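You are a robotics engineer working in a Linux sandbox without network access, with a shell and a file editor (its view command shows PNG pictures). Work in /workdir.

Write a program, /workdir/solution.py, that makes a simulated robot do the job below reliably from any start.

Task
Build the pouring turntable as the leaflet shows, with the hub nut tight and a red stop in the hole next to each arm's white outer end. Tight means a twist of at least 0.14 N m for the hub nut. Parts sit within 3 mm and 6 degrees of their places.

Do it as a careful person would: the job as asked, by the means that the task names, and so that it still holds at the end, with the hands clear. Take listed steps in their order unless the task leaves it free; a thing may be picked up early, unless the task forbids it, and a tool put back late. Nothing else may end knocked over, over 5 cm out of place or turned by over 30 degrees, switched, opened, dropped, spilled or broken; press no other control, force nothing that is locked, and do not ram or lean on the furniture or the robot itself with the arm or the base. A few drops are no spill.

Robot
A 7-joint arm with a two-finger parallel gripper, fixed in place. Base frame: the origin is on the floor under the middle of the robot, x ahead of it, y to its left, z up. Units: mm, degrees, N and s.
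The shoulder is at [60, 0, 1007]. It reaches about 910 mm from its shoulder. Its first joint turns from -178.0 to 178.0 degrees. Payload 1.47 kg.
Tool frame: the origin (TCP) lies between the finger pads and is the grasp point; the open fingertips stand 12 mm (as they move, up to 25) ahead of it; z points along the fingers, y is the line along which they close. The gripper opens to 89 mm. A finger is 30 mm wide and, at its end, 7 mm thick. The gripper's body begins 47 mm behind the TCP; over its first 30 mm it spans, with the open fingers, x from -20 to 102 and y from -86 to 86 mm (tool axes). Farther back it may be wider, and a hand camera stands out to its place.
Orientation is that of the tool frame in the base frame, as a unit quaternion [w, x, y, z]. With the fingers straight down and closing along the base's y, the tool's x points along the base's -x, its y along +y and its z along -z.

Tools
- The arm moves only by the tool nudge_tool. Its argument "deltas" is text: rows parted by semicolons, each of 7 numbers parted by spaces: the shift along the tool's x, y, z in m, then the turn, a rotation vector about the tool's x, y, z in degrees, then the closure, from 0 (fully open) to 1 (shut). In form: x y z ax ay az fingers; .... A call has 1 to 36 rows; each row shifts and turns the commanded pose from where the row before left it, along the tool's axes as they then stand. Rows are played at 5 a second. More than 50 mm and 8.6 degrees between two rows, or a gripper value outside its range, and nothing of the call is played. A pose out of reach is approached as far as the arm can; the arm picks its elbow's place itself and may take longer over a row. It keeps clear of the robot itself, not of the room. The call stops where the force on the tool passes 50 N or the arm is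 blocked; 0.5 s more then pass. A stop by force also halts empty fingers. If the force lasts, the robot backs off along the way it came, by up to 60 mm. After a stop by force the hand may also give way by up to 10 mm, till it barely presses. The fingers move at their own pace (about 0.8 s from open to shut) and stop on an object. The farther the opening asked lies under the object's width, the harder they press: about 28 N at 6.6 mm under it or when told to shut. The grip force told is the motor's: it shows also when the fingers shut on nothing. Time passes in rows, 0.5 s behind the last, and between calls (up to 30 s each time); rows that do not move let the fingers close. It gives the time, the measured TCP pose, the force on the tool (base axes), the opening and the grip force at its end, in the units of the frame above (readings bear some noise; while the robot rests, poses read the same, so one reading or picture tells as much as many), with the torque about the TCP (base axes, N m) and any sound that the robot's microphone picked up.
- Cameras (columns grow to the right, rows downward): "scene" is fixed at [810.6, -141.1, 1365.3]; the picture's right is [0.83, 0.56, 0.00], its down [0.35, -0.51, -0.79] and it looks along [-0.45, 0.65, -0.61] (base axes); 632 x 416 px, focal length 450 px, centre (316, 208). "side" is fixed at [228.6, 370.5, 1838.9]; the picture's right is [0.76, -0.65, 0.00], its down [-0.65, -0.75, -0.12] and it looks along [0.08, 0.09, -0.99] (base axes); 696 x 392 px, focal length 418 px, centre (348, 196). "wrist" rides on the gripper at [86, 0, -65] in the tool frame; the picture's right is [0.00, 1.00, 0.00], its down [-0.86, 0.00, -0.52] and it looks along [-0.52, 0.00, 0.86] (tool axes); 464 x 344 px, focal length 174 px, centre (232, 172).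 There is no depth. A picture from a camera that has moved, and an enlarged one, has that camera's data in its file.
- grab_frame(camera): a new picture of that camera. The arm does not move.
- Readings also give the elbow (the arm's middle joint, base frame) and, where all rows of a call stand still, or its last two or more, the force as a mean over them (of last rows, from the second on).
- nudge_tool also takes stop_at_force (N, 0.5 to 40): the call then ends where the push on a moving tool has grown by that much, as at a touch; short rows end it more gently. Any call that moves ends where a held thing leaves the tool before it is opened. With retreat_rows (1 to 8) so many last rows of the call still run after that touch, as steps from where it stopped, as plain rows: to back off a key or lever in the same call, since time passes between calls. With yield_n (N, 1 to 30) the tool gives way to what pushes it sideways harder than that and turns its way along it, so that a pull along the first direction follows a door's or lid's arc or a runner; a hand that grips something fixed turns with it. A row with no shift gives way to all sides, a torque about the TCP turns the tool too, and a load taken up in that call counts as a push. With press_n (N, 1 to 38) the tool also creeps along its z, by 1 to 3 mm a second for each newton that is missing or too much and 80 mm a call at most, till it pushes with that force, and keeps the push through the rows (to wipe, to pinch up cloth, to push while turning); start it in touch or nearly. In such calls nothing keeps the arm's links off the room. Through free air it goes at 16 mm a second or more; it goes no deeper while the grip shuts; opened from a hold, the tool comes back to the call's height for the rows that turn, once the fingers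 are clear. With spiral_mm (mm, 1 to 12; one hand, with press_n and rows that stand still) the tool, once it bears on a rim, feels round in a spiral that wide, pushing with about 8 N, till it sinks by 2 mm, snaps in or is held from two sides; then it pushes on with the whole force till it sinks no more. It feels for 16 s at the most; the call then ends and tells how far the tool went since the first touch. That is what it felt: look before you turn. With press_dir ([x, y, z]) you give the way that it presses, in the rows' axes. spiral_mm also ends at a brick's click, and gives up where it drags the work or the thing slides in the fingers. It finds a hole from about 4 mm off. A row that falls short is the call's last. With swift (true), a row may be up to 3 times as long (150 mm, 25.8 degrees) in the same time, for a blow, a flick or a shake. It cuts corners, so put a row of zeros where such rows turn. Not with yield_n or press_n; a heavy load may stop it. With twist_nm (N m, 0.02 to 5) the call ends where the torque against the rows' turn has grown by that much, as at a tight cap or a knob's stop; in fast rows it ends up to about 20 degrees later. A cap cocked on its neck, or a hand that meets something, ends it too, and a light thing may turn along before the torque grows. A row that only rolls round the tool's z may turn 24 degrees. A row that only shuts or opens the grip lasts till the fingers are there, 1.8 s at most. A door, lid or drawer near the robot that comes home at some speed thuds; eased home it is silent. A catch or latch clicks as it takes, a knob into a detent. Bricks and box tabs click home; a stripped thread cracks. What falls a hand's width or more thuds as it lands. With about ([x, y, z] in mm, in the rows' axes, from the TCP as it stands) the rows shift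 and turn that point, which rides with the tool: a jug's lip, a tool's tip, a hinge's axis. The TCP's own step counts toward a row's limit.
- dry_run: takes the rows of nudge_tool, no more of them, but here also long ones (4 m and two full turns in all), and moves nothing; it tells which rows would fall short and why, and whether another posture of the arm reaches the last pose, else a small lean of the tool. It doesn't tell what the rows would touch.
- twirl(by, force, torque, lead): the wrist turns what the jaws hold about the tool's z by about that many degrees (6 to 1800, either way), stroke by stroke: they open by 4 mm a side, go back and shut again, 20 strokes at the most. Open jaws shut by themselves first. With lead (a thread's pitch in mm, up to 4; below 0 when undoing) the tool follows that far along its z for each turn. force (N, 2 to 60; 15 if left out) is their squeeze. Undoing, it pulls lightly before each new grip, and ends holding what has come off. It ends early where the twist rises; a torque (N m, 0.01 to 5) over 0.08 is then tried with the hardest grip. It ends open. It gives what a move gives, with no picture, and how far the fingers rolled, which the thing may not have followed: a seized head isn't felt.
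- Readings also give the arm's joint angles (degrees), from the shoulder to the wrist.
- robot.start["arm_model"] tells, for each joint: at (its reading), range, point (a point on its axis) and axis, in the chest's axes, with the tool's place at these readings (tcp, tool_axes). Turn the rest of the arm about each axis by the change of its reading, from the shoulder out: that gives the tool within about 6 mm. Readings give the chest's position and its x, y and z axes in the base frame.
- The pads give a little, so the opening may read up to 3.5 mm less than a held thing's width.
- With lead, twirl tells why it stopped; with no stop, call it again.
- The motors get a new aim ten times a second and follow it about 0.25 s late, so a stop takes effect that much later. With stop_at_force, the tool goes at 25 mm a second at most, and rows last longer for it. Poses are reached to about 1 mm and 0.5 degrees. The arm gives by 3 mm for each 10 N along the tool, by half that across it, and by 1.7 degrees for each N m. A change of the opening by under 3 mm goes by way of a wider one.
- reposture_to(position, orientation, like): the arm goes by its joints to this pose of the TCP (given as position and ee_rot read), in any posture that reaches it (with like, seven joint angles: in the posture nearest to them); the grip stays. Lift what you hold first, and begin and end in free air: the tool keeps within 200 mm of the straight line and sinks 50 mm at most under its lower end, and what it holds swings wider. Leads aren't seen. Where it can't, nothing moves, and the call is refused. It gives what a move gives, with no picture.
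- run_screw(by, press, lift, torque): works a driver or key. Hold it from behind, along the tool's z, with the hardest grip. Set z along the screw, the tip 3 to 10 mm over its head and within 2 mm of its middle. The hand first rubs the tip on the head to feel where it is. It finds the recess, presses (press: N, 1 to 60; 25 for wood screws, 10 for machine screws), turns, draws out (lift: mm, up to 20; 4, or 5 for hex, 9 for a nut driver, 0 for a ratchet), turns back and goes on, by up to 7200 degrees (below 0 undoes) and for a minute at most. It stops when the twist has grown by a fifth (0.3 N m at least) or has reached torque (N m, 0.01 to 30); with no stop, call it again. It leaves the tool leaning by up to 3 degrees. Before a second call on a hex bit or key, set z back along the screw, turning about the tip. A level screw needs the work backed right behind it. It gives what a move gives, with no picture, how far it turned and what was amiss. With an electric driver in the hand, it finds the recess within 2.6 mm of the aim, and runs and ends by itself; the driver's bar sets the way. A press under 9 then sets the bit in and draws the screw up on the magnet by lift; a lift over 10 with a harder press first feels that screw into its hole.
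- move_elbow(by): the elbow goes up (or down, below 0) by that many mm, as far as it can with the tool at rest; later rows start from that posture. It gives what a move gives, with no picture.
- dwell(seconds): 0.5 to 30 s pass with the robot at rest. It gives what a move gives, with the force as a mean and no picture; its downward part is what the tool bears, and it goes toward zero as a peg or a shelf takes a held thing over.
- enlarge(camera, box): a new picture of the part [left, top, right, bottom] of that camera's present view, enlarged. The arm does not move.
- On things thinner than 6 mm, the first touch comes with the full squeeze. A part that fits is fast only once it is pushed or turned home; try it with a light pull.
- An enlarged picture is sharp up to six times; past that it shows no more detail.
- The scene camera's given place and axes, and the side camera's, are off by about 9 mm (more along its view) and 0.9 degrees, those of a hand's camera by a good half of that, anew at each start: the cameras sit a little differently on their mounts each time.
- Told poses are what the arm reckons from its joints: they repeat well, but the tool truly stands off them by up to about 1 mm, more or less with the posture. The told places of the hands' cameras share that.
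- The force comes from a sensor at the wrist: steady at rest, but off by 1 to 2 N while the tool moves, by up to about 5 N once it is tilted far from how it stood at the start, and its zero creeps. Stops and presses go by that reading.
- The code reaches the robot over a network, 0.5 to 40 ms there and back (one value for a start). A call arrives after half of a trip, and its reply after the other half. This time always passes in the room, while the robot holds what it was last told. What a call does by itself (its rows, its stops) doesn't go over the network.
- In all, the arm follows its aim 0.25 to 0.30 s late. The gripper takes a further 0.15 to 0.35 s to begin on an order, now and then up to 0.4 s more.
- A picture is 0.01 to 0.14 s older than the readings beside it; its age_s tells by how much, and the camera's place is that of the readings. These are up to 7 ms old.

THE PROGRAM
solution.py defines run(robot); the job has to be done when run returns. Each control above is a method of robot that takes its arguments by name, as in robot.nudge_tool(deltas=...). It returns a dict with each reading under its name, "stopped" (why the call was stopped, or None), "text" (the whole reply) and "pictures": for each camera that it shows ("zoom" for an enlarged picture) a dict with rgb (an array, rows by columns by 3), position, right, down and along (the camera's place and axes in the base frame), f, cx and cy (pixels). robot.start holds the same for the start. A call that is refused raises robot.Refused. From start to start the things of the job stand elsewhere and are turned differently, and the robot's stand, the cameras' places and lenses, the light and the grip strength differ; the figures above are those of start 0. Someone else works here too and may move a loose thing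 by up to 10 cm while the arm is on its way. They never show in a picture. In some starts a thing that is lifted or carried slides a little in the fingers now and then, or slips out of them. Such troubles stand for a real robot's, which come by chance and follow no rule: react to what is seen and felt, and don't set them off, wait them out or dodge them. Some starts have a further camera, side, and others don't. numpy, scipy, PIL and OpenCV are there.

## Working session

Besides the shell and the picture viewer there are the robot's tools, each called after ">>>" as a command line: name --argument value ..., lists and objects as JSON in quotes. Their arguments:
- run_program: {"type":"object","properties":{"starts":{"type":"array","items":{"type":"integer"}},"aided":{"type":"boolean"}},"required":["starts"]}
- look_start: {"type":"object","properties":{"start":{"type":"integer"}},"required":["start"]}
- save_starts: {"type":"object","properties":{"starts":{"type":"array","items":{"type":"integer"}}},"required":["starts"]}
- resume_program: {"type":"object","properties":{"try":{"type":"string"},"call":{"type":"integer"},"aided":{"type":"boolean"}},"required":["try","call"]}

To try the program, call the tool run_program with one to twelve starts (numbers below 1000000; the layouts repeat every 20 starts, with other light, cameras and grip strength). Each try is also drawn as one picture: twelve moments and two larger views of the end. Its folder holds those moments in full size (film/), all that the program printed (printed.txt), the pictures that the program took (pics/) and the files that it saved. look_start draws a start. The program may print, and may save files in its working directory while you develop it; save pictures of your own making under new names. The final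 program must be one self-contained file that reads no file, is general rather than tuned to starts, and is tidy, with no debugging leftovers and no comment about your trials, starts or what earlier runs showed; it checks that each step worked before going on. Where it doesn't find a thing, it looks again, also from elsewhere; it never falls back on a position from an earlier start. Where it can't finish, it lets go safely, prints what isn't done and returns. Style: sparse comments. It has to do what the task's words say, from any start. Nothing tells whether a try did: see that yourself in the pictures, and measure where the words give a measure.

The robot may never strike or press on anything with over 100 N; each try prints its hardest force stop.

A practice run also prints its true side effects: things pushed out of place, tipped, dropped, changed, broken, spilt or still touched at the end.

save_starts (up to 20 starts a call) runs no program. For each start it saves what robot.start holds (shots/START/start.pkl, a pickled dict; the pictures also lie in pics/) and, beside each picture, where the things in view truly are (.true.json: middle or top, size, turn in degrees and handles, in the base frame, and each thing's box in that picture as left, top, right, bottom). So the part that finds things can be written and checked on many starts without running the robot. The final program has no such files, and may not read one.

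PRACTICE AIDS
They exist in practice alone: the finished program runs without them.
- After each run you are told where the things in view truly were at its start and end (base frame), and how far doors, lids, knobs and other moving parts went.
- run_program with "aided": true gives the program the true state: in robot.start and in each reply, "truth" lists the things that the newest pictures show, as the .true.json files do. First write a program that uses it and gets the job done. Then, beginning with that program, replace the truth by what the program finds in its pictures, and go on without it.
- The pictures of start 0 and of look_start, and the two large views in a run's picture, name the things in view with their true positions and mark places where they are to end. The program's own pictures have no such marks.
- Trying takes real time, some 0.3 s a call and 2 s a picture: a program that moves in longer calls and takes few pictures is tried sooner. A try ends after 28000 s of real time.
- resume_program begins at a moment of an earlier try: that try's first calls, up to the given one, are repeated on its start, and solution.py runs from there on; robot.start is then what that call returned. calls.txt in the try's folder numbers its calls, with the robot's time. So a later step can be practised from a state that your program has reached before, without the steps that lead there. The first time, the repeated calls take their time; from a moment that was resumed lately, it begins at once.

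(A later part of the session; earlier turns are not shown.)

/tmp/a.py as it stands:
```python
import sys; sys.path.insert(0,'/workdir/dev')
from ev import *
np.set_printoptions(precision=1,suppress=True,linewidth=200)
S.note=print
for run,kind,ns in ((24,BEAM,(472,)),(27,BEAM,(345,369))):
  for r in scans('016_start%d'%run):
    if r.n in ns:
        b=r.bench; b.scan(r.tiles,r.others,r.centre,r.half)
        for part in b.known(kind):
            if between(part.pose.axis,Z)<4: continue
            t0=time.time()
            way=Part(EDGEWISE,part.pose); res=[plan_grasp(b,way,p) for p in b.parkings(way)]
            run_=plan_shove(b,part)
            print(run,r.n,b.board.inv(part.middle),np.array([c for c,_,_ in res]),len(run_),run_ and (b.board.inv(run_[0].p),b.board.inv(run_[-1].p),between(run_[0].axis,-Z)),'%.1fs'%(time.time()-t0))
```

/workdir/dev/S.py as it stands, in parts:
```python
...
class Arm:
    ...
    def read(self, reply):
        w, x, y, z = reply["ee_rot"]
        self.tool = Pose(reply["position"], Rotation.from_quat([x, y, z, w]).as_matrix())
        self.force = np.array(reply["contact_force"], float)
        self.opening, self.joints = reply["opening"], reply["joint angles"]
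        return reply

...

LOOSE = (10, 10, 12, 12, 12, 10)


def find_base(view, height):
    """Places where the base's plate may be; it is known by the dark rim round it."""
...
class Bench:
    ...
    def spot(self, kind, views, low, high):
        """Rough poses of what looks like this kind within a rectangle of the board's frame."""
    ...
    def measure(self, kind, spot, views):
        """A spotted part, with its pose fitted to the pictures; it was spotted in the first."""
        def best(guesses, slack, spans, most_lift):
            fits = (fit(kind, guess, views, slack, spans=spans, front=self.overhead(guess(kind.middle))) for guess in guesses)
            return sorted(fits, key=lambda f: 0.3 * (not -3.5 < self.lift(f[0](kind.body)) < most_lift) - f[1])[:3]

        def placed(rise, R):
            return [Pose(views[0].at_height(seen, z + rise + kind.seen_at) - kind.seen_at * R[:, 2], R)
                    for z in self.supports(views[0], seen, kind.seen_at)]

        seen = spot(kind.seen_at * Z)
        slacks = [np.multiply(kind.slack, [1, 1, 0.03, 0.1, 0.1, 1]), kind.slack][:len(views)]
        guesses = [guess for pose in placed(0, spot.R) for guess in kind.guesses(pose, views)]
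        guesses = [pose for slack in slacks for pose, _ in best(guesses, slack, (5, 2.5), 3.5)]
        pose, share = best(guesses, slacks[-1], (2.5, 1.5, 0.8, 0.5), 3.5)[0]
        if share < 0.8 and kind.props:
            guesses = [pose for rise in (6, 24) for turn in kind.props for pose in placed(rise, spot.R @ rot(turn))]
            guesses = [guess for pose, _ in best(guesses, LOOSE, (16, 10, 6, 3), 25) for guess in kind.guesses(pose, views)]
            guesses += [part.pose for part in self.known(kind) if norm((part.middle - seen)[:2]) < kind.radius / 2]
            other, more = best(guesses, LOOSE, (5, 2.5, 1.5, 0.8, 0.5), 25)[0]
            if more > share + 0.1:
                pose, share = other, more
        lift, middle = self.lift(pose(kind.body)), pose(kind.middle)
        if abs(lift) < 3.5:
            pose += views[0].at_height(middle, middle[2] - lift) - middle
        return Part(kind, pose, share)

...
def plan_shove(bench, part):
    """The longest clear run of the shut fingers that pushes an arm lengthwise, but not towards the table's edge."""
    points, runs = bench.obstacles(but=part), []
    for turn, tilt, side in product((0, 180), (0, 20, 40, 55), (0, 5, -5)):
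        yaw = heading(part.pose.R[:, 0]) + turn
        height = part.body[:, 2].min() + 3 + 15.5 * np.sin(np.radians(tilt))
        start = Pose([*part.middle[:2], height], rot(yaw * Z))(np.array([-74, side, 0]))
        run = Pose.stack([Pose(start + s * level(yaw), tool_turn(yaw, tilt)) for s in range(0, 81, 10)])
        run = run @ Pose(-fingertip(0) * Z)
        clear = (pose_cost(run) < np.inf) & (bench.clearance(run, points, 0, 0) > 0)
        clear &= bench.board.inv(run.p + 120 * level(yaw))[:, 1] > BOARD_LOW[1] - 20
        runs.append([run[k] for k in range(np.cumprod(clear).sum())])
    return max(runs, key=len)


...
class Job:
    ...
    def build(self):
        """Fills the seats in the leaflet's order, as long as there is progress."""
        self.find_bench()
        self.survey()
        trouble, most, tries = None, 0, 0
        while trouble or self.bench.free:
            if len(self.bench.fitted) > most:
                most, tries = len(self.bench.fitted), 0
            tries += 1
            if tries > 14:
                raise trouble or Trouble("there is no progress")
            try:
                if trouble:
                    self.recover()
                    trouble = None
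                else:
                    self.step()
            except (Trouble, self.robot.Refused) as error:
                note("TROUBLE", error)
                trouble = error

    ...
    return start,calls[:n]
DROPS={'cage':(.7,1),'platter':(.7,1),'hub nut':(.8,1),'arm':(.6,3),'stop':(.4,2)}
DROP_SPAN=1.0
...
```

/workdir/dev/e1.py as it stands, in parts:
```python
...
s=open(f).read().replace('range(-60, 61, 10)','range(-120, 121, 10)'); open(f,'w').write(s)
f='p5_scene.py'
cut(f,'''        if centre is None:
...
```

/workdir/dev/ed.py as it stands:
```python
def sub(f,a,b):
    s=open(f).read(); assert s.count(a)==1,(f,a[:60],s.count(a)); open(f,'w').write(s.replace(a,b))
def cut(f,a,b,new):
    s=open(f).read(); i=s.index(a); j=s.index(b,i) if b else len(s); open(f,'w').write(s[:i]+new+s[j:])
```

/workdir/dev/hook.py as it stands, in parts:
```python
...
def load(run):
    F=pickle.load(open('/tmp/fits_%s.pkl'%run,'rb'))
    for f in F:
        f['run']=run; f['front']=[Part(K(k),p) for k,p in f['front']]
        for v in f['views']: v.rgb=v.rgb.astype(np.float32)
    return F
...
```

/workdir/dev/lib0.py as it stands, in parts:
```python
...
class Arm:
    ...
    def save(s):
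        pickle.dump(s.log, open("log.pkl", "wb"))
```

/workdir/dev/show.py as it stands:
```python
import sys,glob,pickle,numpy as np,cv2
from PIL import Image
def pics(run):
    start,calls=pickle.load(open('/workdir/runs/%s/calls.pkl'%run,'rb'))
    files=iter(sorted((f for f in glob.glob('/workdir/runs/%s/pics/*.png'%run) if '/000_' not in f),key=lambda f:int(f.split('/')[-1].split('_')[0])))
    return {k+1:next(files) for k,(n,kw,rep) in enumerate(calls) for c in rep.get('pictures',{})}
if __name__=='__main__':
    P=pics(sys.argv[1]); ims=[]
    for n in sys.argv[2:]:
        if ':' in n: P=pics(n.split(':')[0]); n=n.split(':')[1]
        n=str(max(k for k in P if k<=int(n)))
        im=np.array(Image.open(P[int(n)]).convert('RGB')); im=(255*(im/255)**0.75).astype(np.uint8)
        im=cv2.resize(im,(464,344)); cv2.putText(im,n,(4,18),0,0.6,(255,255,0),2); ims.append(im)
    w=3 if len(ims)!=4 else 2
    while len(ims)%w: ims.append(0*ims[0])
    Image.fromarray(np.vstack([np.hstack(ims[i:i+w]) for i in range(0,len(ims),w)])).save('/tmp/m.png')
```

```bash
cd /workdir/dev; python3 - <<'E'
from ed import *
sub('p5_scene.py','for turn, tilt, side in product((0, 180), (0, 20, 40, 55), (0, 5, -5)):','for side, tilt, turn in product((0, 5, -5, 10, -10), (0, 20, 40, 55), (0, 180)):')
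sub('p5_scene.py','''LOOSE = (10, 10, 12, 12, 12, 10)


''','')
sub('p5_scene.py','''        seen = spot(kind.seen_at * Z)
''','''        seen, loose = spot(kind.seen_at * Z), (10, 10, 12, 12, 12, 10)
''')
s=open('p5_scene.py').read().replace('LOOSE','loose'); open('p5_scene.py','w').write(s)
sub('p6_job.py','if tries > 14:','if tries > 16:')
sub('spy.py',"DROPS={'cage':(.7,1),'platter':(.7,1),'hub nut':(.8,1),'arm':(.6,3),'stop':(.4,2)}","DROPS={'cage':(.6,1),'platter':(.6,1),'hub nut':(.7,1),'arm':(.5,3),'stop':(.5,3)}")
E
./mk.sh; python3 /tmp/a.py | cut -c1-40,95-; cp S.py S017.py
```

```text
24 472 [-211.9  -65.8   12.1] [inf inf i] 9 (array([-197.5, -138.4,   27.3]), array([-213.1,  -60. ,   27.3]), np.float64(0.0)) 4.1s
27 345 [-101.4  -19.2   12.8] [inf inf i] 3 (array([-105.1,  -93.7,   26.3]), array([-106.8,  -73.8,   26.3]), np.float64(0.0)) 0.9s
27 345 [-135.    -4.6   12.7] [inf 2.6 i] 4 (array([-117.9,  -76.8,   27.3]), array([-126.8,  -48.1,   27.3]), np.float64(0.0)) 4.7s
27 369 [-101.6  -19.4   13.6] [inf inf i] 3 (array([-105.2,  -94. ,   27.2]), array([-106.9,  -74.1,   27.2]), np.float64(0.0)) 0.8s
27 369 [-135.4   -1.4   12.9] [inf inf i] 9 (array([-123.5,  -75.1,   27.3]), array([-146.7,    1.4,   27.3]), np.float64(0.0)) 4.9s
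```

>>> run_program --starts '[21,22,24,27,28,30,36,39]' --aided true

```text
start 21: the program ran to its end; ended at 1276 s after 708 calls; force stops 0; side effects: none; picture: runs/017_start21/film.png
truly, at the start (base frame, mm): ball cage middle [735.0, 276.0, 749.0], turned 9.0 degrees; steel ball middle [542.0, 209.0, 750.0], turned -173.0 degrees; steel ball middle [416.0, 359.0, 750.0], turned -77.0 degrees; steel ball middle [539.0, 364.0, 750.0], turned 123.0 degrees; steel ball middle [522.0, 140.0, 739.0], turned 102.0 degrees; steel ball middle [594.0, 385.0, 750.0], turned 74.0 degrees; steel ball middle [619.0, 419.0, 750.0], turned -24.0 degrees; turntable platter middle [334.0, 735.0, 756.0], turned -132.0 degrees; turntable arm middle [82.0, 683.0, 748.0], turned 43.0 degrees; canvas stop middle [228.0, 422.0, 747.0], turned -54.0 degrees; turntable arm middle [242.0, 646.0, 748.0], turned -49.0 degrees; canvas stop middle [276.0, 368.0, 747.0], turned 47.0 degrees; turntable arm middle [206.0, 565.0, 748.0], turned 45.0 degrees; canvas stop middle [353.0, 342.0, 758.0], turned 130.0 degrees; turntable arm middle [247.0, 524.0, 748.0], turned 45.0 degrees; canvas stop middle [349.0, 302.0, 747.0], turned -15.0 degrees
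truly, at the end (base frame, mm): ball cage middle [459.0, 489.0, 769.0], turned -45.0 degrees; steel ball middle [476.0, 554.0, 770.0], turned -85.0 degrees; steel ball middle [394.0, 470.0, 770.0], turned 9.0 degrees; steel ball middle [508.0, 441.0, 770.0], turned 145.0 degrees; steel ball middle [525.0, 507.0, 770.0], turned 141.0 degrees; steel ball middle [410.0, 536.0, 770.0], turned 137.0 degrees; steel ball middle [442.0, 422.0, 770.0], turned 69.0 degrees; turntable platter middle [460.0, 488.0, 795.0], turned -156.0 degrees; turntable arm middle [424.0, 563.0, 795.0], turned 116.0 degrees; canvas stop middle [571.0, 540.0, 807.0], turned -4.0 degrees; turntable arm middle [494.0, 412.0, 795.0], turned -65.0 degrees; canvas stop middle [407.0, 599.0, 807.0], turned 62.0 degrees; turntable arm middle [384.0, 454.0, 795.0], turned -156.0 degrees; canvas stop middle [348.0, 437.0, 807.0], turned -28.0 degrees; turntable arm middle [535.0, 522.0, 795.0], turned 26.0 degrees; canvas stop middle [510.0, 376.0, 807.0], turned -23.0 degrees

start 22: the program ran to its end; ended at 1967 s after 1251 calls; force stops 0; side effects: sp stop2 on the floor; picture: runs/017_start22/film.png
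truly, at the start (base frame, mm): ball cage middle [508.0, 313.0, 749.0], turned -46.0 degrees; steel ball middle [413.0, 108.0, 739.0], turned -41.0 degrees; steel ball middle [432.0, 397.0, 750.0], turned 81.0 degrees; steel ball middle [251.0, 374.0, 750.0], turned -136.0 degrees; steel ball middle [414.0, 227.0, 750.0], turned 153.0 degrees; steel ball middle [277.0, 246.0, 739.0], turned -149.0 degrees; steel ball middle [459.0, 197.0, 750.0], turned 17.0 degrees; turntable platter middle [139.0, 743.0, 756.0], turned -49.0 degrees; turntable arm middle [-86.0, 639.0, 748.0], turned 114.0 degrees; canvas stop middle [163.0, 511.0, 758.0], turned -9.0 degrees; turntable arm middle [16.0, 590.0, 748.0], turned -148.0 degrees; canvas stop middle [141.0, 378.0, 747.0], turned -131.0 degrees; turntable arm middle [64.0, 565.0, 748.0], turned 45.0 degrees; canvas stop middle [184.0, 366.0, 758.0], turned 79.0 degrees; turntable arm middle [105.0, 524.0, 748.0], turned 45.0 degrees; canvas stop middle [193.0, 326.0, 747.0], turned 131.0 degrees
truly, at the end (base frame, mm): ball cage middle [318.0, 488.0, 769.0], turned 150.0 degrees; steel ball middle [259.0, 453.0, 770.0], turned -110.0 degrees; steel ball middle [316.0, 556.0, 770.0], turned -90.0 degrees; steel ball middle [377.0, 455.0, 770.0], turned -112.0 degrees; steel ball middle [319.0, 420.0, 770.0], turned -178.0 degrees; steel ball middle [258.0, 521.0, 770.0], turned -65.0 degrees; steel ball middle [376.0, 523.0, 770.0], turned -153.0 degrees; turntable platter middle [318.0, 488.0, 795.0], turned -22.0 degrees; turntable arm middle [349.0, 565.0, 795.0], turned 69.0 degrees; canvas stop middle [431.0, 441.0, 807.0], turned 123.0 degrees; turntable arm middle [395.0, 456.0, 795.0], turned -22.0 degrees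; canvas stop middle [203.0, 533.0, 807.0], turned -160.0 degrees; turntable arm middle [241.0, 519.0, 795.0], turned 159.0 degrees; canvas stop middle [431.0, 439.0, 8.0], turned 102.0 degrees; turntable arm middle [287.0, 412.0, 795.0], turned -111.0 degrees; canvas stop middle [363.0, 602.0, 807.0], turned 150.0 degrees
Not done: there is no progress. Still to be fitted: stop.

start 24: the program ran to its end; ended at 1114 s after 727 calls; force stops 0; side effects: none; picture: runs/017_start24/film.png
truly, at the start (base frame, mm): ball cage middle [575.0, 350.0, 749.0], turned -144.0 degrees; steel ball middle [627.0, 154.0, 750.0], turned -120.0 degrees; steel ball middle [518.0, 545.0, 750.0], turned 35.0 degrees; steel ball middle [433.0, 143.0, 739.0], turned -112.0 degrees; steel ball middle [491.0, 129.0, 750.0], turned -137.0 degrees; steel ball middle [356.0, 295.0, 750.0], turned -160.0 degrees; steel ball middle [469.0, 156.0, 750.0], turned 141.0 degrees; turntable platter middle [189.0, 766.0, 756.0], turned 142.0 degrees; turntable arm middle [36.0, 682.0, 748.0], turned 137.0 degrees; canvas stop middle [203.0, 417.0, 758.0], turned -24.0 degrees; turntable arm middle [94.0, 606.0, 748.0], turned 45.0 degrees; canvas stop middle [240.0, 379.0, 758.0], turned 37.0 degrees; turntable arm middle [135.0, 565.0, 748.0], turned 45.0 degrees; canvas stop middle [259.0, 329.0, 747.0], turned -161.0 degrees; turntable arm middle [176.0, 524.0, 748.0], turned 45.0 degrees; canvas stop middle [314.0, 361.0, 758.0], turned 3.0 degrees
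truly, at the end (base frame, mm): ball cage middle [389.0, 488.0, 769.0], turned -124.0 degrees; steel ball middle [418.0, 427.0, 770.0], turned -89.0 degrees; steel ball middle [359.0, 549.0, 770.0], turned -83.0 degrees; steel ball middle [427.0, 544.0, 770.0], turned -91.0 degrees; steel ball middle [320.0, 493.0, 770.0], turned -86.0 degrees; steel ball middle [350.0, 433.0, 770.0], turned -154.0 degrees; steel ball middle [457.0, 484.0, 770.0], turned -137.0 degrees; turntable platter middle [388.0, 488.0, 795.0], turned -179.0 degrees; turntable arm middle [471.0, 490.0, 795.0], turned 0.0 degrees; canvas stop middle [203.0, 417.0, 758.0], turned -24.0 degrees; turntable arm middle [457.0, 485.0, 809.0], turned -50.0 degrees; canvas stop middle [240.0, 379.0, 758.0], turned 37.0 degrees; turntable arm middle [305.0, 487.0, 795.0], turned -179.0 degrees; canvas stop middle [259.0, 329.0, 747.0], turned -161.0 degrees; turntable arm middle [387.0, 572.0, 795.0], turned 91.0 degrees; canvas stop middle [314.0, 361.0, 758.0], turned 3.0 degrees
Not done: there is no progress. Still to be fitted: arm, stop, stop, stop, stop.

start 27: the program ran to its end; ended at 1492 s after 798 calls; force stops 0; side effects: none; picture: runs/017_start27/film.png
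truly, at the start (base frame, mm): ball cage middle [699.0, 240.0, 749.0], turned -155.0 degrees; steel ball middle [378.0, 330.0, 750.0], turned 69.0 degrees; steel ball middle [467.0, 260.0, 750.0], turned 43.0 degrees; steel ball middle [463.0, 311.0, 750.0], turned -66.0 degrees; steel ball middle [537.0, 180.0, 750.0], turned 49.0 degrees; steel ball middle [563.0, 369.0, 750.0], turned 9.0 degrees; steel ball middle [512.0, 150.0, 750.0], turned -11.0 degrees; turntable platter middle [245.0, 726.0, 756.0], turned 28.0 degrees; turntable arm middle [7.0, 574.0, 737.0], turned -44.0 degrees; canvas stop middle [266.0, 426.0, 758.0], turned -154.0 degrees; turntable arm middle [129.0, 571.0, 748.0], turned 45.0 degrees; canvas stop middle [319.0, 384.0, 758.0], turned -28.0 degrees; turntable arm middle [170.0, 530.0, 748.0], turned 45.0 degrees; canvas stop middle [316.0, 337.0, 760.0], turned -45.0 degrees; turntable arm middle [211.0, 489.0, 748.0], turned 45.0 degrees; canvas stop middle [360.0, 261.0, 758.0], turned 22.0 degrees
truly, at the end (base frame, mm): ball cage middle [425.0, 452.0, 769.0], turned -131.0 degrees; steel ball middle [403.0, 517.0, 770.0], turned 77.0 degrees; steel ball middle [358.0, 465.0, 770.0], turned 38.0 degrees; steel ball middle [492.0, 439.0, 770.0], turned -54.0 degrees; steel ball middle [379.0, 402.0, 770.0], turned 63.0 degrees; steel ball middle [470.0, 503.0, 770.0], turned 34.0 degrees; steel ball middle [446.0, 388.0, 770.0], turned 0.0 degrees; turntable platter middle [424.0, 452.0, 795.0], turned -93.0 degrees; turntable arm middle [419.0, 370.0, 795.0], turned -94.0 degrees; canvas stop middle [302.0, 458.0, 807.0], turned 81.0 degrees; turntable arm middle [342.0, 457.0, 795.0], turned 177.0 degrees; canvas stop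 middle [416.0, 330.0, 807.0], turned -63.0 degrees; turntable arm middle [507.0, 448.0, 795.0], turned -2.0 degrees; canvas stop middle [547.0, 447.0, 807.0], turned -81.0 degrees; turntable arm middle [429.0, 535.0, 795.0], turned 86.0 degrees; canvas stop middle [432.0, 575.0, 807.0], turned -5.0 degrees

start 28: the program ran to its end; ended at 1459 s after 794 calls; force stops 0; side effects: none; picture: runs/017_start28/film.png
truly, at the start (base frame, mm): ball cage middle [795.0, 342.0, 749.0], turned -34.0 degrees; steel ball middle [522.0, 316.0, 750.0], turned -159.0 degrees; steel ball middle [604.0, 109.0, 739.0], turned 176.0 degrees; steel ball middle [699.0, 163.0, 750.0], turned 9.0 degrees; steel ball middle [583.0, 381.0, 750.0], turned -61.0 degrees; steel ball middle [696.0, 229.0, 750.0], turned 103.0 degrees; steel ball middle [708.0, 419.0, 750.0], turned 138.0 degrees; turntable platter middle [339.0, 743.0, 756.0], turned -45.0 degrees; turntable arm middle [104.0, 722.0, 748.0], turned 19.0 degrees; canvas stop middle [355.0, 554.0, 758.0], turned 137.0 degrees; turntable arm middle [200.0, 641.0, 748.0], turned 45.0 degrees; canvas stop middle [341.0, 501.0, 758.0], turned 60.0 degrees; turntable arm middle [241.0, 600.0, 748.0], turned 45.0 degrees; canvas stop middle [367.0, 375.0, 747.0], turned -62.0 degrees; turntable arm middle [282.0, 559.0, 748.0], turned 45.0 degrees; canvas stop middle [426.0, 369.0, 760.0], turned -45.0 degrees
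truly, at the end (base frame, mm): ball cage middle [495.0, 524.0, 769.0], turned 86.0 degrees; steel ball middle [556.0, 554.0, 770.0], turned -148.0 degrees; steel ball middle [499.0, 592.0, 770.0], turned -162.0 degrees; steel ball middle [552.0, 486.0, 770.0], turned 41.0 degrees; steel ball middle [434.0, 493.0, 770.0], turned -40.0 degrees; steel ball middle [438.0, 561.0, 770.0], turned 148.0 degrees; steel ball middle [491.0, 456.0, 770.0], turned 158.0 degrees; turntable platter middle [495.0, 524.0, 795.0], turned 3.0 degrees; turntable arm middle [413.0, 518.0, 795.0], turned -175.0 degrees; canvas stop middle [618.0, 532.0, 807.0], turned 150.0 degrees; turntable arm middle [578.0, 529.0, 795.0], turned 4.0 degrees; canvas stop middle [487.0, 646.0, 807.0], turned 83.0 degrees; turntable arm middle [500.0, 441.0, 795.0], turned -87.0 degrees; canvas stop middle [373.0, 515.0, 807.0], turned -56.0 degrees; turntable arm middle [490.0, 607.0, 795.0], turned 94.0 degrees; canvas stop middle [502.0, 401.0, 807.0], turned -5.0 degrees

start 30: the program ran to its end; ended at 1650 s after 1072 calls; force stops 0; side effects: none; picture: runs/017_start30/film.png
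truly, at the start (base frame, mm): ball cage middle [641.0, 284.0, 749.0], turned -138.0 degrees; steel ball middle [461.0, 257.0, 750.0], turned -1.0 degrees; steel ball middle [509.0, 539.0, 750.0], turned 123.0 degrees; steel ball middle [514.0, 76.0, 739.0], turned -124.0 degrees; steel ball middle [330.0, 250.0, 739.0], turned -178.0 degrees; steel ball middle [541.0, 114.0, 750.0], turned 6.0 degrees; steel ball middle [433.0, 324.0, 750.0], turned 160.0 degrees; turntable platter middle [205.0, 800.0, 756.0], turned 138.0 degrees; turntable arm middle [13.0, 700.0, 748.0], turned -99.0 degrees; canvas stop middle [257.0, 518.0, 758.0], turned -135.0 degrees; turntable arm middle [94.0, 606.0, 748.0], turned 45.0 degrees; canvas stop middle [223.0, 387.0, 758.0], turned 94.0 degrees; turntable arm middle [135.0, 565.0, 748.0], turned 45.0 degrees; canvas stop middle [295.0, 388.0, 758.0], turned -161.0 degrees; turntable arm middle [176.0, 524.0, 748.0], turned 45.0 degrees; canvas stop middle [332.0, 375.0, 758.0], turned -25.0 degrees
truly, at the end (base frame, mm): ball cage middle [389.0, 488.0, 769.0], turned -115.0 degrees; steel ball middle [351.0, 544.0, 770.0], turned -32.0 degrees; steel ball middle [428.0, 432.0, 770.0], turned -50.0 degrees; steel ball middle [419.0, 549.0, 770.0], turned -121.0 degrees; steel ball middle [458.0, 493.0, 770.0], turned 173.0 degrees; steel ball middle [321.0, 482.0, 770.0], turned 20.0 degrees; steel ball middle [361.0, 426.0, 770.0], turned 124.0 degrees; turntable platter middle [389.0, 487.0, 795.0], turned 158.0 degrees; turntable arm middle [312.0, 518.0, 795.0], turned 157.0 degrees; canvas stop middle [275.0, 534.0, 807.0], turned -128.0 degrees; turntable arm middle [466.0, 457.0, 795.0], turned -21.0 degrees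; canvas stop middle [253.0, 435.0, 758.0], turned 143.0 degrees; turntable arm middle [421.0, 564.0, 795.0], turned 67.0 degrees; canvas stop middle [436.0, 601.0, 807.0], turned 148.0 degrees; turntable arm middle [359.0, 410.0, 795.0], turned -112.0 degrees; canvas stop middle [504.0, 443.0, 807.0], turned -44.0 degrees
Not done: there is no progress. Still to be fitted: stop.

start 36: the program ran to its end; ended at 1123 s after 689 calls; force stops 0; side effects: none; picture: runs/017_start36/film.png
truly, at the start (base frame, mm): ball cage middle [589.0, 312.0, 749.0], turned 144.0 degrees; steel ball middle [396.0, 248.0, 750.0], turned 54.0 degrees; steel ball middle [284.0, 238.0, 739.0], turned 114.0 degrees; steel ball middle [406.0, 406.0, 750.0], turned 114.0 degrees; steel ball middle [469.0, 241.0, 750.0], turned 75.0 degrees; steel ball middle [436.0, 101.0, 750.0], turned -78.0 degrees; steel ball middle [365.0, 366.0, 750.0], turned -16.0 degrees; turntable platter middle [162.0, 707.0, 756.0], turned -45.0 degrees; turntable arm middle [-87.0, 677.0, 748.0], turned -114.0 degrees; canvas stop middle [192.0, 544.0, 758.0], turned 68.0 degrees; turntable arm middle [23.0, 606.0, 748.0], turned 45.0 degrees; canvas stop middle [124.0, 391.0, 747.0], turned 151.0 degrees; turntable arm middle [64.0, 565.0, 748.0], turned 45.0 degrees; canvas stop middle [223.0, 347.0, 758.0], turned -163.0 degrees; turntable arm middle [105.0, 524.0, 748.0], turned 45.0 degrees; canvas stop middle [291.0, 347.0, 758.0], turned -60.0 degrees
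truly, at the end (base frame, mm): ball cage middle [318.0, 487.0, 769.0], turned 166.0 degrees; steel ball middle [270.0, 438.0, 770.0], turned 34.0 degrees; steel ball middle [300.0, 553.0, 770.0], turned 134.0 degrees; steel ball middle [336.0, 422.0, 770.0], turned 55.0 degrees; steel ball middle [252.0, 504.0, 770.0], turned 106.0 degrees; steel ball middle [384.0, 470.0, 770.0], turned -36.0 degrees; steel ball middle [365.0, 536.0, 770.0], turned -15.0 degrees; turntable platter middle [318.0, 487.0, 795.0], turned -91.0 degrees; turntable arm middle [235.0, 488.0, 795.0], turned 179.0 degrees; canvas stop middle [170.0, 575.0, 749.0], turned 34.0 degrees; turntable arm middle [401.0, 486.0, 795.0], turned 0.0 degrees; canvas stop middle [124.0, 391.0, 747.0], turned 151.0 degrees; turntable arm middle [232.0, 569.0, 748.0], turned 76.0 degrees; canvas stop middle [223.0, 347.0, 758.0], turned -163.0 degrees; turntable arm middle [319.0, 569.0, 795.0], turned 90.0 degrees; canvas stop middle [291.0, 347.0, 758.0], turned -60.0 degrees
Not done: there is no progress. Still to be fitted: arm, stop, stop, stop, stop.

start 39: the program ran to its end; ended at 781 s after 486 calls; force stops 0; side effects: none; picture: runs/017_start39/film.png
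truly, at the start (base frame, mm): ball cage middle [660.0, 308.0, 749.0], turned -31.0 degrees; steel ball middle [518.0, 204.0, 750.0], turned -58.0 degrees; steel ball middle [559.0, 144.0, 750.0], turned -127.0 degrees; steel ball middle [451.0, 379.0, 750.0], turned 70.0 degrees; steel ball middle [462.0, 82.0, 750.0], turned -41.0 degrees; steel ball middle [368.0, 153.0, 739.0], turned -43.0 degrees; steel ball middle [366.0, 224.0, 750.0], turned -166.0 degrees; turntable platter middle [202.0, 707.0, 756.0], turned 39.0 degrees; turntable arm middle [-52.0, 655.0, 748.0], turned 49.0 degrees; canvas stop middle [231.0, 517.0, 758.0], turned -107.0 degrees; turntable arm middle [8.0, 548.0, 748.0], turned -178.0 degrees; canvas stop middle [223.0, 404.0, 758.0], turned 0.0 degrees; turntable arm middle [100.0, 530.0, 748.0], turned 45.0 degrees; canvas stop middle [184.0, 321.0, 747.0], turned -46.0 degrees; turntable arm middle [141.0, 489.0, 748.0], turned 45.0 degrees; canvas stop middle [255.0, 288.0, 758.0], turned -37.0 degrees
truly, at the end (base frame, mm): ball cage middle [354.0, 453.0, 769.0], turned 55.0 degrees; steel ball middle [326.0, 514.0, 770.0], turned -19.0 degrees; steel ball middle [287.0, 459.0, 770.0], turned -78.0 degrees; steel ball middle [314.0, 397.0, 770.0], turned 140.0 degrees; steel ball middle [422.0, 446.0, 770.0], turned -1.0 degrees; steel ball middle [393.0, 508.0, 770.0], turned -34.0 degrees; steel ball middle [383.0, 391.0, 770.0], turned -146.0 degrees; turntable platter middle [353.0, 453.0, 795.0], turned 1.0 degrees; turntable arm middle [-52.0, 655.0, 748.0], turned 49.0 degrees; canvas stop middle [193.0, 537.0, 749.0], turned -101.0 degrees; turntable arm middle [8.0, 548.0, 748.0], turned -178.0 degrees; canvas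 stop middle [223.0, 404.0, 758.0], turned 0.0 degrees; turntable arm middle [100.0, 530.0, 748.0], turned 45.0 degrees; canvas stop middle [184.0, 321.0, 747.0], turned -46.0 degrees; turntable arm middle [141.0, 489.0, 748.0], turned 45.0 degrees; canvas stop middle [255.0, 288.0, 758.0], turned -37.0 degrees
Not done: a move was cut short: INJECTED at row 4: left the tool. Still to be fitted: platter, hub nut, arm, arm, arm, arm, stop, stop, stop, stop.
```

```bash
cd /workdir/dev; cat > ev.sh <<'E'
#!/bin/bash
# ev.sh RUN from to
awk -v a=${2:-0} -v b=${3:-99999} '$1>=a && $1<=b' ../runs/$1/log.txt | grep -E "TROUBLE|PARK|MISS|SETTLE|TURNED|SHOVE|shoved|WAY OUT|UNDO|REPOS|Traceback|Error|stopped " | sed 's/a move was cut short: //; s/TROUBLE/T/' | cut -c1-100 | awk '{k=$0; sub(/^ *[0-9]+ +[0-9]+ /,"",k); if(k==p){n++} else {if(n)print "        x"n+1; n=0; print}; p=k} END{if(n)print "        x"n+1}'
E
chmod +x ev.sh; for s in 24 36 39; do echo "== $s"; ./ev.sh 017_start$s; done
```

```text
== 24
 33   44   stopped nudge_tool INJECTED at row 2: left the tool
 33   44 T INJECTED at row 2: left the tool
221  322   stopped nudge_tool INJECTED at row 4: left the tool
221  322 T INJECTED at row 4: left the tool
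252  375 lower [0.1 0.1 3.9] [ 0.1 -0.8 -0.4] stopped in row 4: the force on
253  382   stopped nudge_tool stopped in row 3: it sank and bears again, or is held from two sides; 
256  534   stopped twirl the twist at the wrist rose to the torque asked for
297  603   stopped nudge_tool INJECTED at row 0: left the tool
297  603 T INJECTED at row 0: left the tool
323  647   stopped nudge_tool INJECTED at row 7: left the tool
323  647 T INJECTED at row 7: left the tool
350  691   stopped nudge_tool INJECTED at row 4: left the tool
350  691 T INJECTED at row 4: left the tool
387  751 T the arm is no longer there
        x3
491  873 T no loose arm was found
        x2
561  947 T the arm is no longer there
        x3
619 1009 T no loose arm was found
        x3
== 36
182  280   stopped nudge_tool INJECTED at row 3: left the tool
182  280 T INJECTED at row 3: left the tool
231  362 lower [ 0.5 -0.   1.4] [-0.1  0.   0.6] stopped in row 4: the force on
232  370   stopped nudge_tool stopped in row 3: it sank and bears again, or is held from two sides; 
235  522   stopped twirl the twist at the wrist rose to the torque asked for
255  562   stopped nudge_tool INJECTED at row 8: left the tool
255  562 T INJECTED at row 8: left the tool
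284  614 lower [ 0.6  0.4 -0.2] [-0.3  0.3  0.2] stopped in row 7: the force on
318  667   stopped nudge_tool INJECTED at row 8: left the tool
318  667 T INJECTED at row 8: left the tool
346  713   stopped nudge_tool INJECTED at row 5: left the tool
346  713 T INJECTED at row 5: left the tool
371  762 WAY OUT [-2.5  4.3  0. ]
384  779 SHOVE 0
384  779 T there is no grasp on the arm
388  785 SHOVE 0
388  785 T there is no grasp on the arm
392  791 SHOVE 0
392  791 T there is no grasp on the arm
449  857 SHOVE 0
449  857 T there is no grasp on the arm
506  923 SHOVE 0
506  923 T there is no grasp on the arm
563  985 SHOVE 0
563  985 T there is no grasp on the arm
623 1050 SHOVE 0
623 1050 T there is no grasp on the arm
684 1120 SHOVE 0
684 1120 T there is no grasp on the arm
== 39
 32   47   stopped nudge_tool INJECTED at row 4: left the tool
 32   47 T INJECTED at row 4: left the tool
 57   83 lower [ 0.7 -0.1  0.1] [ 0.  -0.1  0.2] stopped in row 27: the force o
200  303 lower [-0.7  0.   4.1] [ 0.  -0.1  0. ] stopped in row 19: the force o
200  303 MISS
202  306   stopped nudge_tool INJECTED at row 0: left the tool
202  306 T INJECTED at row 0: left the tool
214  317 T the platter is no longer there
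220  341 T the cage is not where it was
233  373 T the platter is no longer there
        x3
357  573 T no loose platter was found
414  657 T the platter is no longer there
        x2
481  776 PARK [190.6 589.  770.5] 60.09 90.00
482  779   stopped nudge_tool INJECTED at row 4: left the tool
482  779 T INJECTED at row 4: left the tool
```

```bash
cd /workdir/dev; cat > crop.py <<'E'
"""crop.py zoom RUN:call:x,y,z ...  -> /tmp/m.png; the best picture of that place among the 12 pictures up to that call"""
import sys,pickle,numpy as np,cv2
from show import pics
from PIL import Image
ims=[]; Z=float(sys.argv[1])
for a in sys.argv[2:]:
    run,n,pos=a.split(':'); pos=np.array([float(v) for v in pos.split(',')]); start,calls=pickle.load(open('/workdir/runs/%s/calls.pkl'%run,'rb')); P=pics(run); best=None
    for k in [k for k in sorted(P) if k<=int(n)][-6:]:
        p=next(iter(calls[k-1][2]['pictures'].values())); d=pos-p['position']; q=np.array([d@p[a] for a in('right','down','along')])
        u=np.array([p['cx'],p['cy']])+p['f']*q[:2]/q[2]; m=min(u[0],u[1],464-u[0],344-u[1]); sc=min(m,120)*p['f']/q[2]
        if best is None or sc>best[0]: best=(sc,k,u,p['f']/q[2])
    _,k,u,sc=best; im=np.array(Image.open(P[k]).convert('RGB')); z=Z/sc
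    im=cv2.warpAffine((255*(im/255)**.75).astype(np.uint8),np.array([[z,0,175-u[0]*z],[0,z,175-u[1]*z]]),(350,350),flags=cv2.INTER_CUBIC)
    cv2.putText(im,'%s/%d'%(run[9:],k),(4,18),0,0.6,(255,255,0),2); ims.append(im)
w=min(4,len(ims))
while len(ims)%w: ims.append(0*ims[0])
Image.fromarray(np.vstack([np.hstack(ims[i:i+w]) for i in range(0,len(ims),w)])).save('/tmp/m.png')
E
python3 crop.py 1.6 017_start24:387:457,485,809 017_start36:384:232,569,748 017_start39:209:353,453,795 017_start30:1072:253,435,758; awk '$1>=350 && $1<=400' ../runs/017_start24/log.txt | grep -v elbow| cut -c1-140; echo; awk '$1>=195 && $1<=240' ../runs/017_start39/log.txt | grep -v "elbow\|ring"| cut -c1-140; ./ev.sh 017_start30 | tail -14
```

```text
350  691   stopped nudge_tool INJECTED at row 4: left the tool
350  691 TROUBLE a move was cut short: INJECTED at row 4: left the tool
357  694 survey arm:82(e2) arm:70(e2) stop:90(e2) stop:85(e2) stop:84(e1) stop:82(e1)
359  697 AGAIN 0.76 [ 0.2 -0.2 -0. ] <pic 359>
363  712 track platter 0.91 [ 0.2 -0.   0.1] 0.02 yaw_err -0.3 <pic 361>
363  712   sits hub nut 0.86 [ 0.2 -0.4  0.3] 0.24 <pic 361>
363  712   sits arm 0.95 [ 0.  -0.  -0.1] 0.79 <pic 361>
363  712 audit xxxxxxxxxx.x......
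368  720 inspect arm:46(e40) arm:94(e1) arm:76(e1) [203.3 620.2 742.1]
368  720 plan arm 2.60 28 [-55.    0.   20.4] 0.00 [597.9   0.6  57.3 -10. ]
370  728 pregrasp arm 0.71 [-0.2  0.5  0. ] [ 0.2 -0.3 -0.2] <pic 370>
373  732 gripped 24.10 [ 0.3 -0.6  0.4]
376  738 inhand arm 0.74 [0.4 0.2 0.2] [-0.2  0.3 -0.3] <pic 376>
377  738 track platter 0.93 [-0.3 -0.1 -0.5] 0.20 yaw_err -0.1 <pic 377>
379  741 lower [0.6 0.6 0.9] [ 0.2 -0.6  2.8] 
382  744 track platter 0.62 [ 0.   0.5 -0.1] 0.25 yaw_err 0.1 <pic 382>
382  744   sits arm 0.67 [0.9 0.1 0.5] 1.15 <pic 382>
387  751 inspect arm:92(e2) [206.9 606.1 742.1]
387  751 TROUBLE the arm is no longer there
391  755 inspect arm:98(e2) [109.6 540.  742.1]
391  755 TROUBLE the arm is no longer there
395  760 inspect arm:99(e2) [136.2 567.2 742.1]
395  760 plan arm 1.30 37 [ 0.   0.  23.4] 0.00 [481.2   0.5  40.5  37.3]
397  763 pregrasp arm 0.96 [0.1 0.3 0. ] [ 0.1 -0.3 -0. ] <pic 397>
400  768 gripped 24.10 [-0.1 -0.6 -0.2]

198  297 inhand platter 0.89 [0.5 0.  0. ] [ 0.2  0.1 -1.6] <pic 198>
200  303 lower [-0.7  0.   4.1] [ 0.  -0.1  0. ] stopped in row 19: the force o
200  303 MISS
202  306   stopped nudge_tool INJECTED at row 0: left the tool
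202  306 TROUBLE a move was cut short: INJECTED at row 0: left the tool
209  309 survey plat:48(e5 t8/0) hub :87(t5 z1) arm:99(e2) arm:96(e2) arm:99(e2) arm:99(e2) stop:86(e1) stop:92(e2) stop:87(e1) stop:90(e2)
214  317 inspect hub :90(t3 z0) arm:96(e2) stop:93(e2) stop:85(e1) [349.7 451.7 742.2]
214  317 TROUBLE the platter is no longer there
214  317   hemmed hub nut 0.10
214  317   hemmed stop 0.04
214  317   hemmed stop 0.02
216  330 AGAIN 0.28 [ 13.  -13.6   0. ] <pic 216>
220  341 track cage 0.08 [ 0.  -0.3 -0.8] -13.57 yaw_err -13.8 <pic 218>
220  341 TROUBLE the cage is not where it was
220  341   hemmed hub nut 0.10
220  341   hemmed stop 0.04
220  341   hemmed stop 0.02
220  341   hemmed hub nut 0.10
220  341   hemmed stop 0.04
220  341   hemmed stop 0.02
228  365 survey plat:48(e6 t10/0) hub :88(t27 z4) hub :45(t89 z4) arm:98(e2) arm:97(e1) arm:99(e2) arm:99(e2) stop:95(e2) stop:75(e10 t35/0)
233  373 inspect hub :88(t1 z0) hub :48(t42 z6) arm:95(e2) stop:97(e2) stop:84(e2) [350.  450.9 742.2]
233  373 TROUBLE the platter is no longer there
233  373   hemmed hub nut 0.09
233  373   hemmed stop 0.05
233  373   hemmed stop 0.02
233  373   hemmed hub nut 0.09
233  373   hemmed stop 0.05
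233  373   hemmed stop 0.02
563 1069   stopped nudge_tool INJECTED at row 8: left the tool
563 1069 T INJECTED at row 8: left the tool
576 1081 T the stop has moved
586 1098 PARK [188.5 521.1 775. ] 20.00 90.00
625 1192 TURNED [ 0.4 -0.5  0.5] [0.4 0.5 0. ]
630 1203 T there is no grasp on the stop
657 1254 T the stop has moved
708 1302 T no loose stop was found
769 1362 T the stop has moved
829 1419 T the stop is no longer there
892 1482 T the stop has moved
947 1536 T the stop is no longer there
        x2
1064 1649 T the stop has moved
```

View /tmp/m.png

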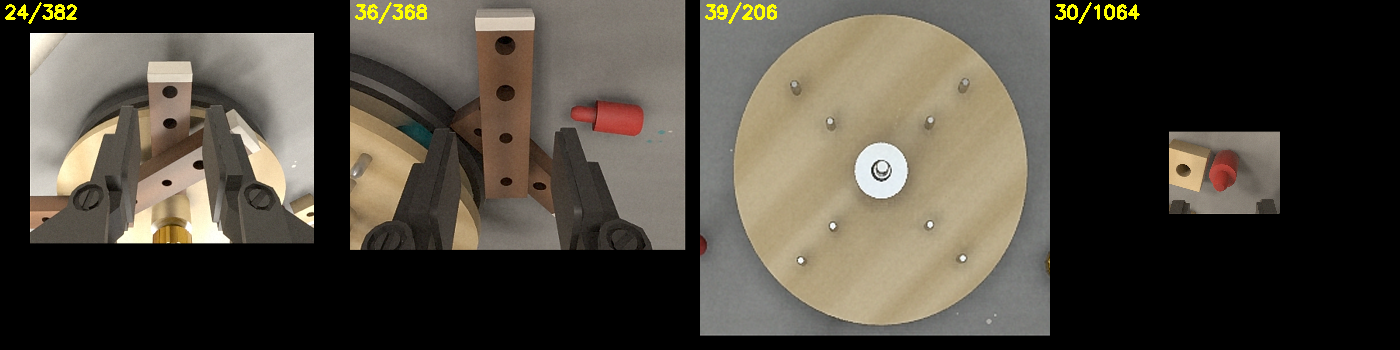

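```bash
cd /workdir; ls; ls dev; wc -l dev/p[0-9]_*.py dev/spy.py
```

```text
dev
mont.py
pics
runs
shots
solution.py
start0
S.py
S013.py
S014.py
S015.py
S016.py
S017.py
Snew.py
cal.pkl
cal0.py
cl.py
crop.py
e1.py
e2.py
e3.py
e4.py
ed.py
ev.py
ev.sh
geo.py
geo2.py
hook.py
hook2.py
j.sh
judge.py
lg.sh
lib0.py
mk.sh
off.py
p0_head.py
p1_arm.py
p2_view.py
p3_fit.py
p4_parts.py
p5_scene.py
p6_job.py
prep.py
replay.py
scans
show.py
spy.py
t.py
t10.py
t11.py
t12.py
t13.py
t2.py
t3.py
t4.py
t5.py
t6.py
t7.py
t8.py
t9.py
tl.py
tr.py
trk.py
vis0.py
  106 dev/p0_head.py
  166 dev/p1_arm.py
  109 dev/p2_view.py
  177 dev/p3_fit.py
  341 dev/p4_parts.py
  314 dev/p5_scene.py
  498 dev/p6_job.py
   83 dev/spy.py
 1794 total
```

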